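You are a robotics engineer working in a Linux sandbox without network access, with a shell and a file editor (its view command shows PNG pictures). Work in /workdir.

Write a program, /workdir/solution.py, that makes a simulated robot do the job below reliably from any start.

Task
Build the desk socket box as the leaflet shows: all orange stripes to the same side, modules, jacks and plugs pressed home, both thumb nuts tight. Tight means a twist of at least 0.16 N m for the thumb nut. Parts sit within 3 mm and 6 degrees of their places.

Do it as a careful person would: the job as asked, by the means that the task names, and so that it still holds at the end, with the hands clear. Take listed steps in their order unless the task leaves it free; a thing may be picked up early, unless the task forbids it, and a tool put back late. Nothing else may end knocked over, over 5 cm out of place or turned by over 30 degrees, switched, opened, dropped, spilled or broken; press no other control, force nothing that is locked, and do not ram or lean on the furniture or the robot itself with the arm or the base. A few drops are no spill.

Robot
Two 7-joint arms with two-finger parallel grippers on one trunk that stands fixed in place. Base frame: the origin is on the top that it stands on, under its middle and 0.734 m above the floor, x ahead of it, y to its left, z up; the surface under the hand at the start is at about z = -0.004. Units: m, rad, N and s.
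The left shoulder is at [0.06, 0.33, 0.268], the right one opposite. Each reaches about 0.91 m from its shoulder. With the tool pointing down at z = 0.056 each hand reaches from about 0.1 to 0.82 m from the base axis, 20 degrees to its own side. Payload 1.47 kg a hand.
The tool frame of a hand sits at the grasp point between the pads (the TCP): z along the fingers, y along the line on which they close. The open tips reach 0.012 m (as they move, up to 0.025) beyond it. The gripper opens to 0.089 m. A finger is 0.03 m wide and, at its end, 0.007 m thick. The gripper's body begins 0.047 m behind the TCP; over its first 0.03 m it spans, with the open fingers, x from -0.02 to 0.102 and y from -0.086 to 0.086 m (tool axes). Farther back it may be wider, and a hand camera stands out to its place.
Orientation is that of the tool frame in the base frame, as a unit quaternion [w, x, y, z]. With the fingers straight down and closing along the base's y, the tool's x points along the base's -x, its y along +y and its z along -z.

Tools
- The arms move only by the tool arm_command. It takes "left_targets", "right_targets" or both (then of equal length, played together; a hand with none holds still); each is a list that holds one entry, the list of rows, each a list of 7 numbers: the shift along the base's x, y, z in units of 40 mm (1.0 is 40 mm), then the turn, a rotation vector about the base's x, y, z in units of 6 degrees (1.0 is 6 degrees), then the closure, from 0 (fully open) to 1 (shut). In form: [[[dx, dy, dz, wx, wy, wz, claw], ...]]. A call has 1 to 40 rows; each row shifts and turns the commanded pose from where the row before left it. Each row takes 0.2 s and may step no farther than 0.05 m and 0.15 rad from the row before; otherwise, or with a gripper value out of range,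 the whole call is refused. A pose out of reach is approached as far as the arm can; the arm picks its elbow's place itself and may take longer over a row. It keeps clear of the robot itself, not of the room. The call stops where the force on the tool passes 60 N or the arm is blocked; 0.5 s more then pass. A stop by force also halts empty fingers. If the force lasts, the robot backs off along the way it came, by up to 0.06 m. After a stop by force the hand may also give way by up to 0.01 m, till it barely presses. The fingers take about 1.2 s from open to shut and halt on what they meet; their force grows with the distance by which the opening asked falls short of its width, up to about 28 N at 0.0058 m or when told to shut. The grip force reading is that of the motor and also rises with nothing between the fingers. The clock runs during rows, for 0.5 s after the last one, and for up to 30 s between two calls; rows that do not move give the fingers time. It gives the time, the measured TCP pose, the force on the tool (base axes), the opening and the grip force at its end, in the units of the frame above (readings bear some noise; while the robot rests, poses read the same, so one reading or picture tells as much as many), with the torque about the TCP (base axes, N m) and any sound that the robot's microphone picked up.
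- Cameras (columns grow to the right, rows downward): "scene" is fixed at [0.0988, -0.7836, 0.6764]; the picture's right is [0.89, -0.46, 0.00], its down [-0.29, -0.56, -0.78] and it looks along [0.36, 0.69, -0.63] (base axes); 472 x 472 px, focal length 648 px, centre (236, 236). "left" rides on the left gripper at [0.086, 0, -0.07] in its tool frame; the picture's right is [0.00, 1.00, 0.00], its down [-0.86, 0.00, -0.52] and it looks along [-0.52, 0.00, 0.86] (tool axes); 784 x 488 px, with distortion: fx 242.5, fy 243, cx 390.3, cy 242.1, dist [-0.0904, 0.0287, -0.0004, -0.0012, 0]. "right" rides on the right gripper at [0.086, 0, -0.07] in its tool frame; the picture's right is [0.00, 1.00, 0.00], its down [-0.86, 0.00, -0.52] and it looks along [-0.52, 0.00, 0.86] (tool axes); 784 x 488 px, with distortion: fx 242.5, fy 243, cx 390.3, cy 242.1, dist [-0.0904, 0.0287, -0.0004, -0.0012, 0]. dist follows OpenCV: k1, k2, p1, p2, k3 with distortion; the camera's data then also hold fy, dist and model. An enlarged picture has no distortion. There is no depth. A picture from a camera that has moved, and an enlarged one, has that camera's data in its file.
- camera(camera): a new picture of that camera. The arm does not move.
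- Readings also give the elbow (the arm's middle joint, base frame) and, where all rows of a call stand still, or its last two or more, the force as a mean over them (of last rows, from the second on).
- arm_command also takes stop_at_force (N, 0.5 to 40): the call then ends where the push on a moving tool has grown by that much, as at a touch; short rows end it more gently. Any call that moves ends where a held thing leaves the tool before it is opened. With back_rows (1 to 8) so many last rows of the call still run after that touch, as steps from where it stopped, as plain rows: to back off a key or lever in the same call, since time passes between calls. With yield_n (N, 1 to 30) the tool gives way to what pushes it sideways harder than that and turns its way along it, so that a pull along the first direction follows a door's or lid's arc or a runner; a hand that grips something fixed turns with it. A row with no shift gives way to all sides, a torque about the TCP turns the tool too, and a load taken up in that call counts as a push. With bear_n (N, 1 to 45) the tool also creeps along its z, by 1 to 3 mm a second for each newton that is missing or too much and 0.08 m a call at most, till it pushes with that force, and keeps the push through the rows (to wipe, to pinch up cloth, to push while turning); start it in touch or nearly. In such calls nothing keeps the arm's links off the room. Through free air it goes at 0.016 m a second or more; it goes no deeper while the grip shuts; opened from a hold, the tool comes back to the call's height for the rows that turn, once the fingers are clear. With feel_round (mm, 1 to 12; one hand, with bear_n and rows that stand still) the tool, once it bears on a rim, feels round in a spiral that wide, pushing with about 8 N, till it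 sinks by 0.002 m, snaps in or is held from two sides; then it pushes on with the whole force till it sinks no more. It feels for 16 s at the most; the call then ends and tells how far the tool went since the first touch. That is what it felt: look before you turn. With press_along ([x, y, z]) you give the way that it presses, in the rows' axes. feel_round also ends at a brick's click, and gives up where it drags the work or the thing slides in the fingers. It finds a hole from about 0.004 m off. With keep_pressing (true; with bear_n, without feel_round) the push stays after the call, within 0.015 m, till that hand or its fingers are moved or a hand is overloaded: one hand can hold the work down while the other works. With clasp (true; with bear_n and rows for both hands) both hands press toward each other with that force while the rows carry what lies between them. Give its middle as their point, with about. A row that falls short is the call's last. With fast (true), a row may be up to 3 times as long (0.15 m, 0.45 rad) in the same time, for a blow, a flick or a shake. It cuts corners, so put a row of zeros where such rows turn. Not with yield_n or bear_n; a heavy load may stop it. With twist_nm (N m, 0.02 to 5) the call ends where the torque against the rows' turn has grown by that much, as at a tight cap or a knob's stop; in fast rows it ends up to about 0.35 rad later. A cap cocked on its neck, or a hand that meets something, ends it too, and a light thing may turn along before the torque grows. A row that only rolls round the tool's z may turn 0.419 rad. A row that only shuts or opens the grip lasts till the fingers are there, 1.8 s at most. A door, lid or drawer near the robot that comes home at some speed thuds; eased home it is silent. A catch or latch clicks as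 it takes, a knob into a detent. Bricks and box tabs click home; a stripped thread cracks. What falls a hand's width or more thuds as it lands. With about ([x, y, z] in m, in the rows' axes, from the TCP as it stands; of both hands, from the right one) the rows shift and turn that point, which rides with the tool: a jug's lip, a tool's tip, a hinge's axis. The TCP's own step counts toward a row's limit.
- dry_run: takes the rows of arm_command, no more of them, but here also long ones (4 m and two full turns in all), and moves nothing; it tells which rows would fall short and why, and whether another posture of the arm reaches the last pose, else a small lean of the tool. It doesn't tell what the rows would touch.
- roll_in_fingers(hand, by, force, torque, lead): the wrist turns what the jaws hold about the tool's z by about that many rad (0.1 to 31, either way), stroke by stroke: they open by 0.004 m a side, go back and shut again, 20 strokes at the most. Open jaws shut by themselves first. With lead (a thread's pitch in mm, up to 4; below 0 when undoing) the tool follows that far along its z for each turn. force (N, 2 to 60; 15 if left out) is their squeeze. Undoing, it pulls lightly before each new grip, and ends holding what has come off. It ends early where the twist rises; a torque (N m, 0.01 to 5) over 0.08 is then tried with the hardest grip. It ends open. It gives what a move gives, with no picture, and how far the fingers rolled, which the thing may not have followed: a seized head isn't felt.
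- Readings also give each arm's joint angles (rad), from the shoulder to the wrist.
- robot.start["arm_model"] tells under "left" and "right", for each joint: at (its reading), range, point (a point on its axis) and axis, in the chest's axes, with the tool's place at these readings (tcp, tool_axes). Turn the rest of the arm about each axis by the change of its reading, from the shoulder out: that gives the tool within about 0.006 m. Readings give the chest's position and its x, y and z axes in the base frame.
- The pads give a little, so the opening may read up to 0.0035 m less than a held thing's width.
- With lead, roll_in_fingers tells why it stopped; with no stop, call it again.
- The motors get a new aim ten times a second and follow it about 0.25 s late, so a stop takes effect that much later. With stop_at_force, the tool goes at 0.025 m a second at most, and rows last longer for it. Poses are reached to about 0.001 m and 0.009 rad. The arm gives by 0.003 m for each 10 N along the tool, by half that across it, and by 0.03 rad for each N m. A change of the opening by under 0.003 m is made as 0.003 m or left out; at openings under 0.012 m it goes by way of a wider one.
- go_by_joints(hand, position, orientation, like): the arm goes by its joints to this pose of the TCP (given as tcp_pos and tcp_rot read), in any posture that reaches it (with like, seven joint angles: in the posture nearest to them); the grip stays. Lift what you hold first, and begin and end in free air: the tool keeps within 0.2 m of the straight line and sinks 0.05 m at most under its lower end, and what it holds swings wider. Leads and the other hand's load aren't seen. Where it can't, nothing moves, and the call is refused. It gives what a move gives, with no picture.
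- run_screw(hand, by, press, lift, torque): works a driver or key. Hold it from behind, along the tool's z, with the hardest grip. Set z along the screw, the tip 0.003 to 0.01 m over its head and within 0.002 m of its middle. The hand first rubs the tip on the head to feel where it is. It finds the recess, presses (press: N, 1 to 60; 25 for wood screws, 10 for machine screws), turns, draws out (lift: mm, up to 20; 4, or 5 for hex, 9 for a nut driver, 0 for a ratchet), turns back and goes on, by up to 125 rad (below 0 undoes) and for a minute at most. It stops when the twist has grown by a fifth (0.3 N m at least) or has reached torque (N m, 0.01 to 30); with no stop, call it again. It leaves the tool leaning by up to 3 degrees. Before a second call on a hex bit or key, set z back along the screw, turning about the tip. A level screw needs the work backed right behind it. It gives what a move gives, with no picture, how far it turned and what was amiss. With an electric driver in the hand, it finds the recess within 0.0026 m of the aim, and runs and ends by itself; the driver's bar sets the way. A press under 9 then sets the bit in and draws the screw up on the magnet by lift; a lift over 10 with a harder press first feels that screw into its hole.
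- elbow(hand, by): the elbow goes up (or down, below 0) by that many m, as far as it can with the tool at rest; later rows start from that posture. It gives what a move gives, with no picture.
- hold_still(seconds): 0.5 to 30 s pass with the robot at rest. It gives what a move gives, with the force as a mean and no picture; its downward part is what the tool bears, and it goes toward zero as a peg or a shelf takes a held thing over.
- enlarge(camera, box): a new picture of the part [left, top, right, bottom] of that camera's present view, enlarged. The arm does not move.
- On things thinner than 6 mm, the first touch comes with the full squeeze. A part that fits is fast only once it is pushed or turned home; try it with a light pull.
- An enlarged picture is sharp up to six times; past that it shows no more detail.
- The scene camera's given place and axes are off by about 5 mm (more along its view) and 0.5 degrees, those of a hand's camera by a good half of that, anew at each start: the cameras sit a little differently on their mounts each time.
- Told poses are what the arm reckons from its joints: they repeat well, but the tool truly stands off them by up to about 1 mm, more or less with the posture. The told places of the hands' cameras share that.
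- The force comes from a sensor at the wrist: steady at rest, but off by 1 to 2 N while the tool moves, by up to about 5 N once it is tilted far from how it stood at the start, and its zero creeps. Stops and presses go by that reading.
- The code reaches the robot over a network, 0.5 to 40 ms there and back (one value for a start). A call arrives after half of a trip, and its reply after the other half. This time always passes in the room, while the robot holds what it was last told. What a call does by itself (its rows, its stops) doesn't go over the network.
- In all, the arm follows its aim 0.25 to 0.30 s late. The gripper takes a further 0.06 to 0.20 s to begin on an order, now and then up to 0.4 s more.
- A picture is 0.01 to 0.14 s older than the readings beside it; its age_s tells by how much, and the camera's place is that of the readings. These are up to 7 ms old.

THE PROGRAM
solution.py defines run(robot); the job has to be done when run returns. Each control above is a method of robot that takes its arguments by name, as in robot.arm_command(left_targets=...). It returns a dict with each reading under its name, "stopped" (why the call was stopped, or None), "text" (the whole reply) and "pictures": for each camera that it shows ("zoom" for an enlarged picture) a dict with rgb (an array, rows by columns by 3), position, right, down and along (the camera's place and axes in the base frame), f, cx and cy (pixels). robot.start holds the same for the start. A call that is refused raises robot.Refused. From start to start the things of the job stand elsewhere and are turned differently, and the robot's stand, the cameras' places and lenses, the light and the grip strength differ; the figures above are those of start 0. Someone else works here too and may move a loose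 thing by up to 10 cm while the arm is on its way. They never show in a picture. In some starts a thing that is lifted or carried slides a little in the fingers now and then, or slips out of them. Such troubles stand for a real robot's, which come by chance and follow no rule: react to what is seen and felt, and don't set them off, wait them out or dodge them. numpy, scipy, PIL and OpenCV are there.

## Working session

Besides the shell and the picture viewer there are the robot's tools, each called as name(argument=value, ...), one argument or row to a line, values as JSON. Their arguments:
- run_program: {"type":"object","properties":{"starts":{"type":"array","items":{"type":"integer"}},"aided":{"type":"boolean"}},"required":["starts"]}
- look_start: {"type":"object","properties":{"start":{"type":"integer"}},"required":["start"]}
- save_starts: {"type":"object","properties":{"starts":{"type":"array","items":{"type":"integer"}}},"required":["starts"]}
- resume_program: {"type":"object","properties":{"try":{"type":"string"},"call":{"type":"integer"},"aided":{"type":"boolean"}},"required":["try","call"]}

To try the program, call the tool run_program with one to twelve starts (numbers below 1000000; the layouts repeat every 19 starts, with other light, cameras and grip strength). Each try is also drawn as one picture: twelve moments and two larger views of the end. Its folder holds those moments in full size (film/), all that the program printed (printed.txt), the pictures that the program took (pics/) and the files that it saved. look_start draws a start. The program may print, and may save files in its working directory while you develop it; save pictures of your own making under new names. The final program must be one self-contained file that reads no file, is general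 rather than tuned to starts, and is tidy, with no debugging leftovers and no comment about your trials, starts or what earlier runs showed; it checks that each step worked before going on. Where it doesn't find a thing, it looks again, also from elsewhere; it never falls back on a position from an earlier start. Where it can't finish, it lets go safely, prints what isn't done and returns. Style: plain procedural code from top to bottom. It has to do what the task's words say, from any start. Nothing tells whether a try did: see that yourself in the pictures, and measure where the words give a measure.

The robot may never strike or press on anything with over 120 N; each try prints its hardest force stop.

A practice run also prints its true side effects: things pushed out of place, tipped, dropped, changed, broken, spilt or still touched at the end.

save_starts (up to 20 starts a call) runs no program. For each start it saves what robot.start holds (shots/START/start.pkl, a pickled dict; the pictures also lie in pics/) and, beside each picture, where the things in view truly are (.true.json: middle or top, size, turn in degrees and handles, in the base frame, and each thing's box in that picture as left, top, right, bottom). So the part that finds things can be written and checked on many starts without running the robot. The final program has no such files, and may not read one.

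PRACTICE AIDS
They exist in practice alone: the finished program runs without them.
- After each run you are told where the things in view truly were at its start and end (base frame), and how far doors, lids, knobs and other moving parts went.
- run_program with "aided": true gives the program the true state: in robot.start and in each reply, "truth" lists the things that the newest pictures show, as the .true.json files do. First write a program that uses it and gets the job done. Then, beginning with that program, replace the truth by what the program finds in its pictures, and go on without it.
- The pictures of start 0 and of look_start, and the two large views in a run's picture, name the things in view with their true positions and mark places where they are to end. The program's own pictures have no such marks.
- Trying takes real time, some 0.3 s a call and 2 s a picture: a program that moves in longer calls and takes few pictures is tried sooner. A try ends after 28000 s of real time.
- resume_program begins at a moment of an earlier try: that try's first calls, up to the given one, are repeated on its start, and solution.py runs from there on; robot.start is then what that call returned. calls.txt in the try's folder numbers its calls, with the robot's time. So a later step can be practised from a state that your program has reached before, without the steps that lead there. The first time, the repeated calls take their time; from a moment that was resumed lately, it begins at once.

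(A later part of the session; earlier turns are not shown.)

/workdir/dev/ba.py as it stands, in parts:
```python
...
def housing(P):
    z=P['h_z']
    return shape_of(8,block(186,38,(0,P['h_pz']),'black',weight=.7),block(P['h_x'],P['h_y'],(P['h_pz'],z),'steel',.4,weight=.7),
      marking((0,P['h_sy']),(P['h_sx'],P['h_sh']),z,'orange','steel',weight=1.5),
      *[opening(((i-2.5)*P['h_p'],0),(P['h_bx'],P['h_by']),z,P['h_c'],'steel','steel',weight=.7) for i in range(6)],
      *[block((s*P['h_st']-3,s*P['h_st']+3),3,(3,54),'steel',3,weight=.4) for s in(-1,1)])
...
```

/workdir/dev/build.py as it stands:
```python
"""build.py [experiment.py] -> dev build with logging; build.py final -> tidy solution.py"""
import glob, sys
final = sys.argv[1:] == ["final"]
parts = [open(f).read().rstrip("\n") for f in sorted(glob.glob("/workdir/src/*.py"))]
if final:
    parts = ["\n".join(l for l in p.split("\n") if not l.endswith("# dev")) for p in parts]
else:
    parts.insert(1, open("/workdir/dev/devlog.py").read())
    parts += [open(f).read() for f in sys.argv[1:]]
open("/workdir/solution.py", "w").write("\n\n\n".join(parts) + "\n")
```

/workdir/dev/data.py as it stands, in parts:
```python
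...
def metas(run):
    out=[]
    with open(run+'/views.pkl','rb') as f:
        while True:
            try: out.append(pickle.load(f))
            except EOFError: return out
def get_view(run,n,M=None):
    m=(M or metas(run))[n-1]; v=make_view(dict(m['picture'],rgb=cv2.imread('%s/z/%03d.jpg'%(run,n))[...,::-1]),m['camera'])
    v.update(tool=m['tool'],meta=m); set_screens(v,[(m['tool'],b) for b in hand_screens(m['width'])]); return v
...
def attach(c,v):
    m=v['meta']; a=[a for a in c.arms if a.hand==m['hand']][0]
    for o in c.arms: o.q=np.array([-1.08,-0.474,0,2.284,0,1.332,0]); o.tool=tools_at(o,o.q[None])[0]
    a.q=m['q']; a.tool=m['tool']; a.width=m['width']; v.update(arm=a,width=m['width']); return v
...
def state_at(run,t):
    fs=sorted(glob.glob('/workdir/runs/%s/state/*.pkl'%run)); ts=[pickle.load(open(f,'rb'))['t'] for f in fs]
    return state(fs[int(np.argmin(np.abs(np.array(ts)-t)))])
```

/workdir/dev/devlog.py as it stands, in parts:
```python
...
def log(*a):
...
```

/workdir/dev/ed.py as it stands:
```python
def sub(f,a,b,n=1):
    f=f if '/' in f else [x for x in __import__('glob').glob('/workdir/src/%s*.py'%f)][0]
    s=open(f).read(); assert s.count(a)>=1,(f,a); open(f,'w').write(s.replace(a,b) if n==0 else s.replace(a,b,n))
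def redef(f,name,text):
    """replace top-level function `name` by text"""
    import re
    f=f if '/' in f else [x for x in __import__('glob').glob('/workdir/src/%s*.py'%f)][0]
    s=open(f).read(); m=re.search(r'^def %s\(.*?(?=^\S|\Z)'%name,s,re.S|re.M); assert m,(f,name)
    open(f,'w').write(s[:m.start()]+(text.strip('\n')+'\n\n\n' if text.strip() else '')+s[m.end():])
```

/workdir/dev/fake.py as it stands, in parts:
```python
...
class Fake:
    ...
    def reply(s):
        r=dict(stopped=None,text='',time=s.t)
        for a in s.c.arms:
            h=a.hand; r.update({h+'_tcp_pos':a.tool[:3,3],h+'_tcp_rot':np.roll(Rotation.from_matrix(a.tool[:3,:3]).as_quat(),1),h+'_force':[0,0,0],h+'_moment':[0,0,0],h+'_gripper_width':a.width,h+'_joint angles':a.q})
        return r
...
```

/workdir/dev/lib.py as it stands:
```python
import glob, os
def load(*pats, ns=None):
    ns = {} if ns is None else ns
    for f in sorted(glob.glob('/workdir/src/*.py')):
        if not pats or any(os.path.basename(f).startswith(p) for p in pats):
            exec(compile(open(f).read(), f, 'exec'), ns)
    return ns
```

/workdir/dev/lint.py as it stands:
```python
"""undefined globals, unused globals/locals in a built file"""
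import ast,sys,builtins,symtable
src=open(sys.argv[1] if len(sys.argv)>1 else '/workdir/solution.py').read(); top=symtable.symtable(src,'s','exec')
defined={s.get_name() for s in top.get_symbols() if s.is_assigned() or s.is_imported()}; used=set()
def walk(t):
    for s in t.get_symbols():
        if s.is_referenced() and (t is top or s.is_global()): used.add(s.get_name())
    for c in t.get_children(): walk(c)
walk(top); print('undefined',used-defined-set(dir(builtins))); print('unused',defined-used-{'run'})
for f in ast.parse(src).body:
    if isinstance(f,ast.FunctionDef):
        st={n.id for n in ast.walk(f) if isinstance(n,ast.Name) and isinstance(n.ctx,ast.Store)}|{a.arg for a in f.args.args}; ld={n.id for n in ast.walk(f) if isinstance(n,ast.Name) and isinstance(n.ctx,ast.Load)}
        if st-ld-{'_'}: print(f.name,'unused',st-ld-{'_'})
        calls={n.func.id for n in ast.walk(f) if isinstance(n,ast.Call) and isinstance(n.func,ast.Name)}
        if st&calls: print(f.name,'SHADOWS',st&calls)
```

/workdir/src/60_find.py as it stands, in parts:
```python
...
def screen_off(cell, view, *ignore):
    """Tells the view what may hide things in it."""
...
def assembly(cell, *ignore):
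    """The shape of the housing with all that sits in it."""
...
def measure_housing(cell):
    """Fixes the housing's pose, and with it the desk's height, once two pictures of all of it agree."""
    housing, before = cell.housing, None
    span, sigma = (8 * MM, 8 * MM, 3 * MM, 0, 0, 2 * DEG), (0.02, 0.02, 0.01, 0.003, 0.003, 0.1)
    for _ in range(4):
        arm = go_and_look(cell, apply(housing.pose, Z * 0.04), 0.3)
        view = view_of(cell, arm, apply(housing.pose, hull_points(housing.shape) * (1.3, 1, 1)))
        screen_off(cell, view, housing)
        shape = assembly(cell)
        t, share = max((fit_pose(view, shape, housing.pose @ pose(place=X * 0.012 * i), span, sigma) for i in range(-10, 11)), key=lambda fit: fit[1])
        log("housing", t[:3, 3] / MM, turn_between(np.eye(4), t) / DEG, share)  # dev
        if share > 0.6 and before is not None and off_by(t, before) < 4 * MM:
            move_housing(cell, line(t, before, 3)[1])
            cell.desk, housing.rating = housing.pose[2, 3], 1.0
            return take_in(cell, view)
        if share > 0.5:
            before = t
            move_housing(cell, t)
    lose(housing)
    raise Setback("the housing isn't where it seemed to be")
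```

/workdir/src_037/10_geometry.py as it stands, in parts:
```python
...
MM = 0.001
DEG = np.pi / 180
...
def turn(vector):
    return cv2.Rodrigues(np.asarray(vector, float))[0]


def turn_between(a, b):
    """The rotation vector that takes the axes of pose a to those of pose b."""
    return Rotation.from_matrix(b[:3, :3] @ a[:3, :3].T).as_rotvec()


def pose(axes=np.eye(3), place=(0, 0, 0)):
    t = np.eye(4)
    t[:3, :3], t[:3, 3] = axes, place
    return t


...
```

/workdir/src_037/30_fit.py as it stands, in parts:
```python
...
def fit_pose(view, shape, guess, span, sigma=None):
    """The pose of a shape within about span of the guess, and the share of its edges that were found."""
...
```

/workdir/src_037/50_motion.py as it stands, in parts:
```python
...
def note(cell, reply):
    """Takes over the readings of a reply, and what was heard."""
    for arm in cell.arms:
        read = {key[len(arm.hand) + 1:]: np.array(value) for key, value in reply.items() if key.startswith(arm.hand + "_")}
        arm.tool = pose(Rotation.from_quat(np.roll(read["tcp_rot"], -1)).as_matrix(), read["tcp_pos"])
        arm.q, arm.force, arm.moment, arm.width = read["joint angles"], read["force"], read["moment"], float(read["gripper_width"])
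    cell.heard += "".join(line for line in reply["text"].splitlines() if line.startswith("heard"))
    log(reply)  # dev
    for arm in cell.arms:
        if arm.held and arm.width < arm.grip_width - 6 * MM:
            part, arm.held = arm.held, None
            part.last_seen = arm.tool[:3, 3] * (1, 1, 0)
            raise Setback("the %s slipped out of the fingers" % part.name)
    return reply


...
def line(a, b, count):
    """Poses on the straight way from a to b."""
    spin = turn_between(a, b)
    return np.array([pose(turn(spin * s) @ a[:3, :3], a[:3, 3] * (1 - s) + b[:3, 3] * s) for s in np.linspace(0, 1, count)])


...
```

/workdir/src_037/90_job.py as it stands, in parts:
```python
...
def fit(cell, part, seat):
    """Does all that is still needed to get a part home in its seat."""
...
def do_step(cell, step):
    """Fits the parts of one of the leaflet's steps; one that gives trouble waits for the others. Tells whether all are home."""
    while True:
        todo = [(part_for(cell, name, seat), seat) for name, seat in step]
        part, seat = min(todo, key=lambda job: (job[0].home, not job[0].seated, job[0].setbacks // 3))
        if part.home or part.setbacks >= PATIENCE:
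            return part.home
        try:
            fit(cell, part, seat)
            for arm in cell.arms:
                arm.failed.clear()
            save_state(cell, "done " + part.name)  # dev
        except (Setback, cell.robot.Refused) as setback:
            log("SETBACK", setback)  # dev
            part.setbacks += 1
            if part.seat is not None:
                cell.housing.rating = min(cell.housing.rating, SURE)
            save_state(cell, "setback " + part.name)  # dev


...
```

```bash
cd /workdir && cat dev/data.py | head -70; grep -B1 -E "^ *[0-9.]+ housing " runs/037_start76/log.txt | cut -c1-150; cat dev/lt2.py
```

```text
import sys; sys.path.insert(0,'/workdir/dev')
import lib, pickle, time, glob, os; lib.load(ns=globals())
np.set_printoptions(suppress=True,precision=3,linewidth=200)
def log(*a): pass
def metas(run):
    out=[]
    with open(run+'/views.pkl','rb') as f:
        while True:
            try: out.append(pickle.load(f))
            except EOFError: return out
def get_view(run,n,M=None):
    m=(M or metas(run))[n-1]; v=make_view(dict(m['picture'],rgb=cv2.imread('%s/z/%03d.jpg'%(run,n))[...,::-1]),m['camera'])
    v.update(tool=m['tool'],meta=m); set_screens(v,[(m['tool'],b) for b in hand_screens(m['width'])]); return v
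def image(v,gain=None):
    im=v['levels'][0][...,::-1]; return np.clip(im*(gain or 125/np.median(im)),0,255).astype(np.uint8).copy()
def draw(view,shape,t,im=None,col=(0,255,0),r=3):
    if im is None: im=image(view)
    for p in edge_samples(view,shape,t,t[:3,3],shape['spacing']/2)['pixels']: cv2.circle(im,tuple(np.rint(p*4).astype(int)),r,col,-1,cv2.LINE_AA,2)
    return im
def sheet(ims,n,k=1,out='/workdir/v/a.png'):
    ims=[cv2.resize(i,None,fx=k,fy=k,interpolation=cv2.INTER_AREA) for i in ims]
    while len(ims)%n: ims.append(ims[0]*0)
    cv2.imwrite(out,np.vstack([np.hstack(ims[i:i+n]) for i in range(0,len(ims),n)]))
def offline_cell(start):
    st=pickle.load(open(f'/workdir/shots/{start%19}/start.pkl','rb')); c=new_cell(Record(start=st))
    for a in c.arms: a.q=np.array([-1.08,-0.474,0,2.284,0,1.332,0]); a.tool=tools_at(a,a.q[None])[0]
    return c
def attach(c,v):
    m=v['meta']; a=[a for a in c.arms if a.hand==m['hand']][0]
    for o in c.arms: o.q=np.array([-1.08,-0.474,0,2.284,0,1.332,0]); o.tool=tools_at(o,o.q[None])[0]
    a.q=m['q']; a.tool=m['tool']; a.width=m['width']; v.update(arm=a,width=m['width']); return v
def state(path):
    """offline cell from a saved state"""
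    d=pickle.load(open(path,'rb')); c=offline_cell(0); c.desk=d['desk']; c.dice=d['dice']; vars(c).update(d['extra'])
    for o,v in zip(c.things+c.arms,d['things']+d['arms']):
        vars(o).update({k:c.things[x[1]] if isinstance(x,tuple) and x[:1]==('thing',) else x for k,x in v.items() if k not in ('margin',)})
    return c
def state_at(run,t):
    fs=sorted(glob.glob('/workdir/runs/%s/state/*.pkl'%run)); ts=[pickle.load(open(f,'rb'))['t'] for f in fs]
    return state(fs[int(np.argmin(np.abs(np.array(ts)-t)))])
  29.1   picture 9 right
  29.1 housing [ 222.145 -150.144   -3.677] [   0.12    -0.339 -179.95 ] 0.845
  30.6   picture 10 right
  30.6 housing [ 222.132 -150.224   -3.728] [   0.131   -0.404 -179.97 ] 0.8945
--
 152.7   picture 27 right
 152.7 housing [ 414.777 -180.936   -5.483] [  0.003  -0.007 159.86 ] 0.2907
 154.2   picture 28 right
 154.2 housing [ 414.666 -180.794   -5.494] [  0.007  -0.049 159.834] 0.2927
 155.7   picture 29 right
 155.7 housing [ 413.618 -180.589   -3.279] [  0.016  -0.03  160.136] 0.2971
 157.2   picture 30 right
 157.2 housing [ 412.531 -180.641   -5.013] [ -0.      0.    160.093] 0.2887
--
 161.4   picture 32 right
 161.4 housing [ 276.393 -133.882   -2.962] [  0.295  -0.184 167.016] 0.8822
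 162.9   picture 33 right
 162.9 housing [ 276.841 -133.951   -2.911] [  0.174  -0.173 166.981] 0.8799
--
 192.2   picture 35 left
 192.2 housing [ 380.629 -161.891   -3.204] [ -0.229  -0.073 161.13 ] 0.5381
 194.6   picture 36 left
 194.6 housing [ 289.618 -131.075   -3.552] [ -0.045   0.004 161.426] 0.8606
 196.9   picture 37 left
 196.9 housing [ 289.737 -131.319   -3.396] [  0.007   0.003 161.432] 0.8553
exec(open('/workdir/dev/ins.py').read().split("if __name__")[0])
T={66:[0.403,-0.433,0.031],79:[0.347,-0.208,0.033],76:[0.43,-0.43,0.035],63:[0.394,-0.423,0.032],64:[0.322,-0.494,0.031],65:[0.493,-0.488,0.036],67:[0.439,-0.569,0.034],68:[0.439,-0.534,0.037],71:[0.405,-0.523,0.032],73:[0.493,-0.405,0.038],74:[0.315,-0.302,0.03],75:[0.501,-0.466,0.033]}
ims=[]
for run in sorted(glob.glob('runs/037*')):
    M=metas(run)
    for l in open(run+'/log.txt'):
        if ' picture ' in l: n=int(l.split()[2])
        if 'inspect stick light' in l:
            err,L,v,part=replay(run,n,'stick light',M); s=int(run[-2:])
            c=Record(desk=M[n-1]['desk']); g=dict(M[n-1]['things'])['stick light']
            r,t=rated_fit(v,part.shape,settled(c,part.shape,g),(3*MM,3*MM,1*MM,0,0,5*DEG),.5)
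            print(s,err,'%.2f'%L[0][4],((apply(part.pose,Z*0.024)-T[s])/MM).round(1),'| settled %.2f'%r,((apply(t,Z*0.024)-T[s])/MM).round(1))
            ims.append(draw(v,part.shape,t,r=3)); break
sheet(ims[:12],4,0.6)
```

```bash
cd /workdir && cat > /tmp/h.py <<'EOF'
exec(open('/workdir/dev/data.py').read())
run='runs/037_start76'; M=metas(run)
span, sigma = (8 * MM, 8 * MM, 3 * MM, 0, 0, 2 * DEG), (0.02, 0.02, 0.01, 0.003, 0.003, 0.1)
for n in (27,28,35):
    c=state_at('037_start76',M[n-1]['t']); v=attach(c,get_view(run,n,M)); g=dict(M[n-1]['things'])['housing']; c.housing.pose=g
    screen_off(c,v,c.housing); shape=assembly(c)
    print('guess',g[:3,3]/MM,turn_between(np.eye(4),g)/DEG)
    for yaws in ((0,),(-5,0,5)):
        t0=time.time()
        t,s=max((fit_pose(v,shape,g@pose(turn(Z*y*DEG),X*0.012*i),span,sigma) for i in range(-10,11) for y in yaws),key=lambda f:f[1])
        print(n,yaws,t[:3,3]/MM,turn_between(np.eye(4),t)/DEG,s,time.time()-t0)
EOF
python3 /tmp/h.py; cat src/87_room.py
```

```text
guess [ 295.093 -135.239   -4.632] [  0.      0.    158.192]
27 (0,) [ 414.759 -180.792   -5.185] [ -0.001  -0.02  159.978] 0.2998030858259322 0.7992675304412842
27 (-5, 0, 5) [ 276.887 -133.93    -2.338] [ -0.005   0.234 166.985] 0.8159421261872962 2.32588267326355
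guess [ 295.093 -135.239   -4.632] [  0.      0.    158.192]
28 (0,) [ 276.128 -136.304   -2.741] [ -0.045  -0.053 160.807] 0.30807537525111356 0.7481062412261963
28 (-5, 0, 5) [ 276.948 -133.865   -2.681] [ -0.023   0.214 166.991] 0.8102875735872733 2.280520439147949
guess [ 291.2   -132.626   -2.995] [  0.     -0.    156.709]
35 (0,) [ 380.676 -161.823   -3.301] [ -0.233  -0.08  161.164] 0.5387082485986726 1.0726869106292725
35 (-5, 0, 5) [ 289.685 -131.023   -3.502] [ -0.037   0.031 161.401] 0.8522113389260558 3.3395016193389893
# ---------------------------------------------------------------- making room

def loose_parts(cell):
    return [part for part in cell.parts if part.pose is not None and not part.seated]


def drag_out(cell, part):
    """Sets the finger tips lightly on a part that they can't get round, and draws it toward the open."""
    inspect(cell, go_and_look(cell, centre_of(part), 0.24), part)
    middle, shifts = centre_of(part), np.array([turn(Z * bearing) @ X * 0.035 for bearing in np.arange(0, 360, 15) * DEG])
    ways = np.array([shifted(part.pose, shift * share) for shift in shifts for share in (0.2, 0.5, 1)])
    room = load_gaps(ways, part.shape, np.eye(4), obstacles(cell, part)).reshape(len(shifts), -1).sum(1)
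    shift = shifts[np.argmax(room - 0.1 * np.linalg.norm(middle + shifts - (0.35, 0, 0), axis=1))]
    top = pose(turn(Z * np.arctan2(part.pose[1, 0], part.pose[0, 0])), (*middle[:2], top_of(part.shape, part.pose)))
    arm, tool, opening = plan_press(cell, part, np.array([top, shifted(top, shift)]))
    reach(cell, arm, shifted(tool, Z * 0.04), opening)
    if descend(cell, arm, shifted(tool, -Z * 8 * MM), 3, 0.012)["stopped"]:
        nudge(cell, arm, shift, 2 * MM, bear_n=2.5, press_along=[0, 0, -1])
        log("dragged", part.name, shift, (arm.tool[:3, 3] - tool[:3, 3]) / MM, arm.force)  # dev
        part.pose = shifted(part.pose, (arm.tool[:3, 3] - tool[:3, 3]) * (1, 1, 0))
    rise(cell, arm, 0.06)
    inspect(cell, arm, part)


def move_aside(cell, part):
    try:
        move = plan_move(cell, part, [])
    except Setback:
        drag_out(cell, part)
        raise
    pick(cell, part, move)
    put_down(cell, move.arm, spot_for_load(cell, move.arm))


def movable_parts(cell):
    """The loose parts that lie on the desk."""
    return [part for part in loose_parts(cell) if bottom_of(part.shape, part.pose) < cell.desk + 6 * MM]


def clear_round(cell, place, *keep):
    """Moves one of the parts nearest to a hemmed-in place aside."""
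    apart = {part: np.linalg.norm(centre_of(part) - place) for part in movable_parts(cell) if part not in keep}
    if min(apart.values(), default=1) < 0.13:
        move_aside(cell, min(apart, key=lambda part: apart[part] * cell.dice.uniform(1, 1.5)))


def make_room(cell, part, seats):
    """Tries one of the things that may help where a part can't be carried to its seat."""
    if np.isinf(seat_costs(cell, part, seats, grasps_of(part)).min()):
        clear_round(cell, seats[0, :3, 3], part)
    elif part.setbacks % 2:
        clear_round(cell, centre_of(part), part)
    else:
        drag_out(cell, part)


def clear_seat(cell, part, seat):
    """Moves aside what reaches into the room that a part is to take."""
    room = [(cell.housing.pose @ seat, box, 0) for box in part.shape["boxes"]]
    for other in loose_parts(cell):
        if other is not part and other.pose is not None and load_gaps(other.pose[None], other.shape, np.eye(4), room)[0] < 4 * MM:
            move_aside(cell, other)


def cramped(cell, poses):
    """By how much the housing, at each of some poses, is too near the robot for an upright hand to work at ease."""
    spine = spread_over(poses, np.linspace(-STUD, STUD, 7)[:, None] * X * MM)
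    posts = [(arm.shoulder, 0.26) for arm in cell.arms] + [(np.zeros(3), 0.16)]
    return np.max([radius - np.linalg.norm((spine - post)[..., :2], axis=2).min(1) for post, radius in posts], 0)


def plan_slide(cell):
    """The shortest slide that takes the housing into the open: the poses on its way, and the parts that lie in it."""
    start = cell.housing.pose
    steps = np.array([(x, y, 0, 0, 0, yaw) for x, y, _ in grid((-0.17, -0.17, 0), (0.17, 0.17, 0), 0.02) for yaw in np.arange(-24, 25, 6) * DEG])
    ways = np.array([[nudged(start, step * share, start[:3, 3]) for share in np.linspace(0, 1, 6)] for step in steps])
    ends = spread_over(ways[:, -1], np.array([-0.186 * X, 0.186 * X]))[..., :2]
    good = (cramped(cell, ways[:, -1]) < -5 * MM) & ((ends > (0.05, -0.5)) & (ends < (0.52, 0.4))).all((1, 2))
    steps, ways = steps[good], ways[good]
    balls = np.array([(x, 0, 10, 40) for x in np.linspace(-150, 150, 11)] + [(x, y, 5, 12) for x in (-176, 176) for y in (-28, 28)]) * MM

    def meets(boxes):
        gap = gaps(ways.reshape(-1, 4, 4), balls[:, :3], balls[:, 3], boxes).reshape(len(ways), -1)
        return gap[:, 1:].min(1) < np.minimum(gap[:, 0], 8 * MM)

    movable = movable_parts(cell)
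    blocked = np.array([meets([(part.pose, box, 0) for box in part.shape["boxes"]]) for part in movable]).reshape(len(movable), len(ways))
    costs = np.linalg.norm(steps * (1, 1, 0, 0, 0, 0.15), axis=1) + 0.05 * blocked.sum(0)
    costs[meets(solids(cell, cell.housing, *cell.parts))] = np.inf
    if not np.isfinite(costs).any():
        raise Setback("found no better place for the housing")
    best = np.argmin(costs)
    log("slide", steps[best], [part.name for part, hit in zip(movable, blocked[:, best]) if hit])  # dev
    return ways[best], [part for part, hit in zip(movable, blocked[:, best]) if hit]


def slide_housing(cell):
    """Takes the housing by its sides and, bearing its weight, slides it clear of the robot's feet."""
    housing, width = cell.housing, 0.066
    poses, in_the_way = plan_slide(cell)
    cell.reserved = [(t, housing.shape["boxes"][0], 0.015) for t in poses]
    for part in in_the_way:
        move_aside(cell, part)
    cell.reserved = []
    found = [pose(turn(Z * yaw) @ DOWN @ turn(Y * lean * DEG), (x * MM, 0, 0.03)) @ pose(place=-Z * tip_of(width))
             for yaw in (0, np.pi) for lean in (-30, -15, 0, 15) for x in range(-96, 97, 24)]
    grasps = Record(poses=np.array(found), widths=np.full(len(found), width), groups=np.arange(len(found)))
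    costs = hold_costs(cell, housing, poses, grasps).max(0) + 15 * np.abs(grasps.poses[:, 0, 3])
    costs[:, hand_gaps(grasps.poses, width, [(part.seat, box, 0) for part in seated_parts(cell) for box in part.shape["boxes"]]) < 3 * MM] = np.inf
    side, best = np.unravel_index(np.argmin(costs), costs.shape)
    if np.isinf(costs[side, best]):
        clear_round(cell, centre_of(housing))
        raise Setback("found no hold on the housing")
    arm, tools = cell.arms[side], poses @ grasps.poses[best]
    reach(cell, arm, shifted(tools[0], Z * 0.05), width + SPARE)
    housing.rating = SURE
    look_at_seat(cell, arm, grasps.poses[best])
    if off_by(housing.pose, poses[0]) > 5 * MM:
        raise Setback("the housing isn't where it was")
    arrived(arm, descend(cell, arm, tools[0], 6), tools[0])
    set_opening(cell, arm, 0)
    glide(cell, arm, *shifted(tools, Z * 4 * MM), tools[-1], stride=4 * MM, stop_at_force=25)
    log("slid", arm.width, arm.force, off_by(arm.tool, tools[-1]))  # dev
    move_housing(cell, arm.tool @ inverse(grasps.poses[best]))
    set_opening(cell, arm, width + SPARE)
    rise(cell, arm, 0.05)
```

```bash
cd /workdir && cat > /tmp/e.py <<'EOF'
exec(open('/workdir/dev/ed.py').read())
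sub('60', '''        t, share = max((fit_pose(view, shape, housing.pose @ pose(place=X * 0.012 * i), span, sigma) for i in range(-10, 11)), key=lambda fit: fit[1])
''', '''        guesses = [housing.pose @ pose(turn(Z * yaw * DEG), X * 0.012 * i) for i in range(-10, 11) for yaw in (-6, 0, 6)]
        t, share = max((fit_pose(view, shape, guess, span, sigma) for guess in guesses), key=lambda fit: fit[1])
''')
sub('50', '''    """Takes over the readings of a reply, and what was heard."""''', '''    """Takes over the readings of a reply, and what was heard; a pop, as of a part coming out, voids the snaps before it."""''')
sub('50', '''    cell.heard += "".join(line for line in reply["text"].splitlines() if line.startswith("heard"))
''', '''    sounds = "".join(text for text in reply["text"].splitlines() if text.startswith("heard"))
    cell.heard = (cell.heard + sounds).split("pop")[-1]
''')
sub('90', '''        except (Setback, cell.robot.Refused) as setback:
            log("SETBACK", setback)  # dev
            part.setbacks += 1''', '''        except Exception as setback:
            log("SETBACK", setback, "" if isinstance(setback, Setback) else traceback.format_exc())  # dev
            print("At the %s: %s" % (part.name, setback))
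            part.setbacks += 1''')
sub('90', '''        except (Setback, cell.robot.Refused) as setback:
            print("While withdrawing:", setback)''', '''        except Exception as setback:
            print("While withdrawing:", setback)''')
EOF
python3 /tmp/e.py; python3 dev/build.py dev/e_run.py && python3 dev/lint.py
```

```text
undefined set()
unused {'on_stud', 'jack_shape'}
```

resume_program(
  try="037_start79",
  call=592,
)

```text
start 79: the program ran to its end; ended at 1939 s after 602 calls; force stops 0; side effects: none; picture: runs/041_start79/film.png
truly, at the start (base frame, m): socket housing middle [0.325, 0.111, 0.021], turned -103.0 degrees; end cap middle [0.09, -0.016, 0.014], turned -25.0 degrees; end cap middle [0.288, -0.308, 0.014], turned -79.0 degrees; switch module middle [0.357, 0.688, 0.012], turned 175.0 degrees; socket module middle [0.185, 0.373, 0.01], turned 103.0 degrees; socket module middle [0.453, 0.357, 0.01], turned 134.0 degrees; charging module middle [0.433, 0.138, 0.01], turned 126.0 degrees; data module middle [0.29, 0.613, 0.01], turned -120.0 degrees; phone module middle [0.227, 0.248, 0.01], turned 132.0 degrees; network jack middle [0.401, 0.431, 0.002], turned -14.0 degrees; network jack middle [0.29, 0.465, 0.002], turned -28.0 degrees; network jack middle [0.428, -0.18, 0.002], turned -179.0 degrees; network jack middle [0.483, 0.202, 0.002], turned 155.0 degrees; tablet charger middle [0.214, -0.254, 0.007], turned -3.0 degrees; power adaptor middle [0.133, -0.168, 0.009], turned -155.0 degrees; stick light middle [0.347, -0.208, 0.033], turned -106.0 degrees
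truly, at the end (base frame, m): socket housing middle [0.33, 0.112, 0.021], turned -106.0 degrees; end cap middle [0.284, -0.048, 0.02], turned -108.0 degrees; end cap middle [0.376, 0.272, 0.02], turned 74.0 degrees; switch module middle [0.363, 0.227, 0.034], turned -106.0 degrees; socket module middle [0.35, 0.181, 0.032], turned -106.0 degrees; socket module middle [0.337, 0.135, 0.032], turned -106.0 degrees; charging module middle [0.323, 0.089, 0.032], turned -106.0 degrees; data module middle [0.31, 0.043, 0.032], turned -106.0 degrees; phone module middle [0.297, -0.003, 0.032], turned -106.0 degrees; network jack middle [0.315, 0.052, 0.046], turned 74.0 degrees; network jack middle [0.309, 0.032, 0.045], turned -106.0 degrees; network jack middle [0.301, 0.006, 0.045], turned -106.0 degrees; network jack middle [0.296, -0.014, 0.045], turned -106.0 degrees; tablet charger middle [0.352, 0.181, 0.06], turned -106.0 degrees; power adaptor middle [0.339, 0.135, 0.064], turned -106.0 degrees; stick light middle [0.331, 0.087, 0.062], turned 74.0 degrees
At the thumb nut: the nut isn't on its stud
At the thumb nut: the thumb nut slipped out of the fingers
At the thumb nut: the thumb nut needs another grasp
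At the thumb nut: the thumb nut needs another grasp
At the thumb nut: the thumb nut isn't where it was
At the adaptor: the left arm didn't arrive: None
The socket box is built.
```

```bash
cd /workdir && grep -E "RESUMED|wrench|stroke|nut seen|seat seen|tightened|nut touch|nut pull|SETBACK|>>" runs/041_start79/log.txt | cut -c1-150 | head -150
```

```text
   0.0 RESUMED /workdir/runs/037_start79/state/0592.pkl 0.07 954.2
 956.0 strokes left 0 [-295. -535.]
 963.0 seat seen 0.7048 [ 0.937 -0.489  0.542] -0.451
 963.0 nut seen 0.2058 [-0.046  0.058  6.207] 25.9658
 963.0 SETBACK the nut isn't on its stud 
1037.6   >> stopped in row 4 (left hand): the held thing left the tool; the commanded pose is now the measured one
1037.6 SETBACK the thumb nut slipped out of the fingers 
1076.8   >> stopped in row 10 (right hand): the force on the tool changed by as much as was asked; the commanded pose now lies on the row's line, as f
1077.6   >> stopped in row 1 (right hand): the force on the tool changed by as much as was asked; the commanded pose now lies on the row's line, as fa
1087.6 SETBACK the thumb nut needs another grasp 
1131.3 seat seen 0.7706 [-0.72  -1.063 -0.29 ] 0.1023
1135.9   >> stopped in row 10 (right hand): the force on the tool changed by as much as was asked; the commanded pose now lies on the row's line, as f
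1135.9 nut touch [-0.192 -0.199  7.81 ] [-0.3 -0.5  0.7]
1141.0 nut pull 0.0 [-0.7    0.375 11.137]
1145.6 seat seen 0.8194 [ 5.821  1.01  -1.519] -1.1605
1147.0 seat seen 0.7573 [-0.194  0.4   -0.037] -0.1095
1151.2   >> stopped in row 8 (right hand): the force on the tool changed by as much as was asked; the commanded pose now lies on the row's line, as fa
1151.2 nut touch [ 0.13  -0.451  6.098] [-0.3 -0.3  0.3]
1156.3 nut pull 4.5 [-1.122 -0.224  5.87 ]
1160.5 strokes left 0 [-295. -535.]
1170.8 seat seen 0.708 [1.387 0.254 0.045] -0.0219
1170.8 nut seen 0.9545 [0.217 0.199 5.957] 7.6283
1180.4 stroke 240.0 False 5.9566 [ 0.7  0.7 -1.4] 0.0 24.8 27.4
1192.9 stroke 240.0 False 5.2899 [-0.1  0.5 -1.2] -0.02 24.8 28.1
1196.8 seat seen 0.6948 [-0.013 -0.305  0.04 ] -0.0616
1196.8 nut seen 0.8049 [0.127 0.155 4.288] 7.7703
1209.2 stroke 240.0 False 4.2882 [ 1.   0.4 -1.4] -0.01 23.5 27.8
1222.4 stroke 240.0 False 3.6215 [ 0.3 -0.4 -1.6] -0.02 24.8 27.6
1226.9 seat seen 0.735 [1.41  0.265 0.02 ] -0.2265
1226.9 nut seen 0.9054 [0.138 0.152 3.068] 7.8684
1236.2 stroke 240.0 False 3.0677 [ 1.1  0.6 -1.3] -0.01 24.8 28.2
1248.9 stroke 240.0 False 2.401 [ 0.6 -0.5 -3.9] -0.01 23.5 27.9
1253.6 seat seen 0.7284 [ 0.179  0.876 -0.032] -0.1024
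1253.6 nut seen 0.8948 [0.135 0.181 1.743] 7.7872
1263.4 stroke 240.0 False 1.7425 [ 0.9  0.2 -4.2] 0.0 24.8 28.2
1276.5 stroke 240.0 False 1.0758 [ 1.   0.4 -1.3] 0.0 24.8 28.0
1280.7 seat seen 0.7327 [ 0.12  -0.331  0.101] -0.1347
1280.7 nut seen 0.9115 [0.137 0.185 0.384] 6.6658
1290.2   >> stopped in row 25 (left hand): the torque grew by the amount asked; the commanded pose is now the measured one
1290.2 stroke 180.0 True 0.3839 [ 0.3  0.2 -1.5] -0.15 23.5 28.2
1294.0 seat seen 0.7364 [-0.021 -0.393  0.112] -0.0215
1294.0 nut seen 0.8865 [ 0.184  0.153 -0.007] 7.1877
1297.3 wrench -2.576 0.1713 [-1.9  0.6  8.5] 23.9 [ 2.058 -0.796 -0.2  ]
1298.1 wrench -5.6624 0.2389 [ 0.2 -0.5  5.2] 23.9 [ 2.016 -0.69  -0.3  ]
1298.9 wrench -8.6412 0.3089 [ 0.7 -0.5  4.9] 23.9 [ 2.075 -0.782 -0.3  ]
1301.1 tightened True -0.0319
1302.3 seat seen 0.7283 [-0.557  0.502 -0.008] 0.0425
1318.6 SETBACK the thumb nut needs another grasp 
1358.6   >> stopped in row 10 (left hand): the force on the tool changed by as much as was asked; the commanded pose now lies on the row's line, as fa
1359.6   >> stopped in row 2 (left hand): the force on the tool changed by as much as was asked; the commanded pose now lies on the row's line, as far
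1374.1 SETBACK the thumb nut isn't where it was 
1402.8   >> stopped in row 16 (left hand): the force on the tool changed by as much as was asked; the commanded pose now lies on the row's line, as fa
1428.1 seat seen 0.7959 [-1.076 -0.154  0.061] -0.1666
1432.3   >> stopped in row 8 (right hand): the force on the tool changed by as much as was asked; the commanded pose now lies on the row's line, as fa
1432.3 nut touch [-0.455 -0.363  8.102] [ 0.2 -0.4  0.9]
1437.3 nut pull 0.0 [-0.167 -0.58  10.956]
1442.7 seat seen 0.7895 [ 1.744 -1.612  0.507] 0.423
1443.9 seat seen 0.808 [-0.221  0.166  0.247] -0.0079
1448.2   >> stopped in row 8 (right hand): the force on the tool changed by as much as was asked; the commanded pose now lies on the row's line, as fa
1448.2 nut touch [-0.174  0.063  5.781] [-0.3 -0.4 -0.4]
1453.4 nut pull 5.1 [-0.513  0.679  7.208]
1457.9 strokes left -0.009 [-345. -405.]
1469.8 seat seen 0.8061 [ 0.435 -0.342 -0.151] 0.2474
1469.8 nut seen 0.9376 [ 0.269 -0.13   6.153] 20.4347
1475.7 stroke 60.0 False 6.1527 [-0.5 -0.2  2.2] 0.04 23.9 27.7
1482.2 stroke 60.0 False 5.986 [-0.2 -0.8 -0.9] 0.04 24.8 28.1
1488.4 stroke 60.0 False 5.8193 [2.1 0.4 1.4] 0.03 24.8 27.7
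1494.9 stroke 60.0 False 5.6527 [ 0.   1.2 -0.6] 0.02 23.5 28.0
1500.3 stroke 60.0 False 5.486 [ 0.8 -0.9 -1.2] 0.0 24.8 28.3
1505.8 stroke 60.0 False 5.3193 [ 0.   1.4 -0.2] 0.01 24.8 28.0
1508.4 seat seen 0.7749 [-0.084  0.561  0.046] -0.1168
1508.4 nut seen 0.8175 [ 0.185 -0.104  4.975] 29.4604
1512.0 stroke 60.0 False 4.9748 [-0.3 -1.3 -0.8] 0.0 23.5 28.2
1517.5 stroke 60.0 False 4.8082 [ 0.7  0.9 -0.9] 0.01 24.8 28.0
1523.8 stroke 60.0 False 4.6415 [ 0.4 -0.6 -3.5] 0.0 24.8 27.4
1530.1 stroke 60.0 False 4.4748 [ 1.  -1.4 -1. ] 0.02 23.5 27.6
1537.3 stroke 60.0 False 4.3082 [ 0.2 -0.1 -4.1] 0.05 24.8 28.2
1544.9 stroke 60.0 False 4.1415 [ 0.2 -0.5 -3. ] 0.0 24.8 28.3
1547.8 seat seen 0.7723 [-1.52  -0.373 -0.176] -0.2485
1547.8 nut seen 0.8064 [ 0.169 -0.138  3.972] 1.0413
1553.0 stroke 60.0 False 3.9722 [ 0.   0.9 -2.8] 0.05 23.5 28.0
1559.1 stroke 60.0 False 3.8055 [ 0.3 -1.3 -1.1] 0.0 24.8 27.6
1566.4 stroke 60.0 False 3.6388 [ 0.6 -0.3 -4.1] 0.0 24.8 28.2
1572.9 stroke 60.0 False 3.4722 [ 1.4  0.2 -1.1] 0.0 23.5 28.4
1578.7 stroke 60.0 False 3.3055 [ 0.5 -0.9 -1. ] -0.01 24.8 28.3
1584.0 stroke 60.0 False 3.1388 [ 1.6 -1.3  1.6] -0.01 24.8 27.6
1586.1 seat seen 0.7686 [-0.996 -0.276 -0.075] -0.1987
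1586.1 nut seen 0.8045 [ 0.15  -0.077  2.967] 0.7706
1590.4 stroke 60.0 False 2.9666 [ 1.   0.1 -1. ] 0.01 23.5 27.7
1596.1 stroke 60.0 False 2.8 [ 1.2 -0.4 -1. ] 0.02 24.8 27.9
1601.9 stroke 60.0 False 2.6333 [-0.2  0.9 -0.5] 0.01 24.8 28.2
1608.4 stroke 60.0 False 2.4666 [0.1 0.4 1.9] 0.01 23.5 27.7
1613.9 stroke 60.0 False 2.3 [ 1.8  0.8 -1. ] -0.01 24.8 27.9
1619.5 stroke 60.0 False 2.1333 [-0.3 -1.  -0.9] -0.01 24.8 27.7
1621.5 seat seen 0.761 [-0.641  0.64  -0.126] -0.1203
1621.5 nut seen 0.7773 [ 0.144 -0.11   1.983] 29.2085
1626.6 stroke 60.0 False 1.983 [ 1.   0.7 -3.7] 0.01 23.9 28.4
1633.2 stroke 60.0 False 1.8163 [ 0.9  0.4 -1. ] 0.03 24.8 27.9
1639.0 stroke 60.0 False 1.6497 [ 0.6  0.7 -0.5] 0.01 24.8 28.5
1645.3 stroke 60.0 False 1.483 [ 0.4 -0.6 -3.4] -0.01 23.5 28.3
1652.4 stroke 60.0 False 1.3163 [-0.1 -0.8 -0.7] 0.0 24.8 27.8
1657.7 stroke 60.0 False 1.1497 [-0.1 -0.5 -0.7] 0.01 24.8 28.0
1659.8 seat seen 0.755 [-1.509 -1.262 -0.186] -0.2549
1659.8 nut seen 0.7679 [ 0.136 -0.039  0.977] 1.0492
1664.0 stroke 60.0 False 0.977 [ 0.1 -0.9 -0.5] 0.01 23.9 27.7
1671.1 stroke 60.0 False 0.8103 [ 0.7 -2.  -0.7] -0.01 24.8 27.9
1677.7 stroke 60.0 False 0.6436 [ 0.2 -0.9 -2.9] -0.01 24.8 27.9
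1684.2 stroke 60.0 False 0.477 [ 0.1 -1.6 -0.8] 0.0 23.9 28.0
1690.0 stroke 60.0 False 0.3103 [-0.5 -1.4 -0.8] -0.01 24.8 27.8
1694.8   >> stopped in row 5 (left hand): the torque grew by the amount asked; the commanded pose is now the measured one
1694.8 stroke 22.5 True 0.1436 [ 1.5 -0.5 -1.1] -0.1 23.5 27.9
1697.2 seat seen 0.7575 [-0.637  0.422 -0.067] -0.1264
1697.2 nut seen 0.858 [ 0.181 -0.058  0.173] 18.0288
1700.5 wrench -2.4304 0.1723 [-1.7  0.   5.9] 24.8 [ 0.141 -0.075 -0.3  ]
1701.2 wrench -5.5131 0.1157 [-1.4  0.   5.3] 24.8 [ 0.283  0.121 -1.   ]
1701.2 seat seen 0.809 [ 1.039 -0.111 -0.05 ] 0.1433
1702.2 wrench -8.5952 0.1155 [-2.4  0.   6.1] 24.8 [ 0.324  0.089 -1.4  ]
1702.2 seat seen 0.7707 [-0.085 -0.031 -0.108] 0.0053
1703.1 wrench -11.5289 0.0509 [-0.9  0.   5.3] 24.8 [ 0.363  0.128 -1.5  ]
1703.8 wrench -14.5543 0.0408 [0.1 0.1 3.5] 24.8 [ 0.498  0.44  -1.7  ]
1704.6 wrench -17.7391 -0.0006 [-0.1 -0.2  3.6] 24.4 [ 0.427  0.323 -1.8  ]
1705.3 wrench -20.9485 -0.051 [-0.1  0.   3.6] 23.9 [ 0.55   0.379 -2.   ]
1706.0 wrench -23.4263 0.0966 [-1.1  1.   4.6] 23.5 [ 0.564  0.208 -2.2  ]
1706.9 wrench -26.5108 0.154 [-0.4  0.7  3.4] 23.9 [ 0.568  0.511 -2.3  ]
1706.9 seat seen 0.7665 [0.226 0.182 0.239] 0.0041
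1707.8 wrench -29.5379 0.258 [ 0.5 -0.9  2.4] 23.9 [ 0.362  0.787 -2.2  ]
1708.6 wrench -32.1544 0.2978 [-0.1  0.3  3.5] 23.9 [ 0.443  0.637 -2.3  ]
1712.2 tightened True 0.0834
1713.3 seat seen 0.833 [ 0.635 -0.913  0.286] -0.174
1744.0   >> stopped in row 15 (right hand): the force on the tool changed by as much as was asked; the commanded pose now lies on the row's line, as f
1766.3 seat seen 0.9595 [ 0.117 -0.167  0.28 ] -0.2125
1767.5 seat seen 0.9115 [-0.014  0.062  0.463] 0.003
1781.8   >> stopped in row 10 (right hand): the force on the tool changed by as much as was asked; the commanded pose now lies on the row's line, as f
1785.8   >> heard: snap
1788.9   >> stopped in row 7 (right hand): the force on the tool changed by as much as was asked; the commanded pose now lies on the row's line, as fa
1815.7   >> stopped in row 14 (right hand): the force on the tool changed by as much as was asked; the commanded pose now lies on the row's line, as f
1833.0   >> the left wrist leant on something, up to 27 N
1833.0 SETBACK the left arm didn't arrive: None 
1834.0   >> the left wrist leant on something, up to 11 N
1835.7   >> the left wrist leant on something, up to 10 N
1862.3 seat seen 0.911 [0.21  0.384 0.5  ] -0.0149
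1868.2   >> stopped in row 11 (right hand): the force on the tool changed by as much as was asked; the commanded pose now lies on the row's line, as f
1880.9   >> stopped in row 10 (right hand): the force on the tool changed by as much as was asked; the commanded pose now lies on the row's line, as f
1890.5   >> heard: snap
1894.1   >> stopped in row 7 (right hand): the force on the tool changed by as much as was asked; the commanded pose now lies on the row's line, as fa
1914.6 seat seen 0.8747 [-0.677 -0.307  0.783] 0.0128
1919.2   >> stopped in row 10 (right hand): the force on the tool changed by as much as was asked; the commanded pose now lies on the row's line, as f
1921.2   >> heard: snap
1928.7   >> stopped in row 12 (right hand): the force on the tool changed by as much as was asked; the commanded pose now lies on the row's line, as f
```

```bash
cd /workdir && dev/T 041_start79 1790 1865 220; grep -l "leant\|blocked\|bumped" runs/03[1-7]*/log.txt; grep -h "leant\|blocked" runs/03[4-7]*/log.txt | cut -c1-200
```

```text
1790.9 ===== adaptor
1790.9 plan adaptor 9.59 direct 18.60 here 1.56 there 0.09
1799.6 inspect adaptor -> adaptor 0.74 0.74 0.74 [0.04 0.36 -0.23] [-0.47 0.06 0.21] {p81,82}
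1806.5 gripped adaptor 39.9 of 40.0 off [-0.52 1.39 -0.57] [0.16 -0.13 -0.09] [0.1 0.2 0.8] 27.0
1807.8 load adaptor 0.67 [0.23 -0.11 0.27] [0.13 -0.04 -0.07] or 0.88 [1.36 0.02 -0.30] -1.19 {p83}
1807.8 SLID
1811.6 load adaptor 0.90 [-0.05 0.04 0.04] [-0.06 0.13 0.03] or 0.94 [-0.04 -0.03 -0.02] 1.27 {p84}
1815.7 >> stopped in row 14 TOUCH {p85}
1815.7 put down adaptor 0.97 [-0.4 -0.2 1.2]
1818.0 plan adaptor 5.62 direct 5.62 here 0.17 there 0.09
1828.9 inspect adaptor -> adaptor 0.90 0.90 0.90 [-0.62 -0.72 1.59] [0.27 1.00 -0.38] {p86,87}
1833.0 >> the left wrist leant on something, up to 27 N
1833.0 SETBACK the left arm didn't arrive: None
1834.0 >> the left wrist leant on something, up to 11 N
1835.7 >> the left wrist leant on something, up to 10 N
1835.7 ===== adaptor
1835.7 plan adaptor 6.27 direct 6.27 here 0.16 there 0.09
1849.0 inspect adaptor -> adaptor 0.74 0.74 0.74 [-0.93 1.48 1.55] [-0.85 0.35 -1.12] {p88,89}
1854.8 gripped adaptor 39.9 of 40.0 off [0.53 0.12 0.28] [0.07 0.16 0.09] [-1.1 -0.5 1.4] 27.6
1856.1 load adaptor 0.84 [0.52 -0.04 0.36] [0.01 -0.38 -0.01] or 0.84 [0.47 -0.07 0.35] -0.61 {p90}
1862.3 load adaptor 0.89 [0.05 -0.00 -0.08] [0.00 0.04 -0.00] or 1.0 [0.47 -0.03 -0.36] 0.51 {p91}
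1862.3 seat seen 0.91 [0.21 0.38 0.5] -0.01 {p92}
```

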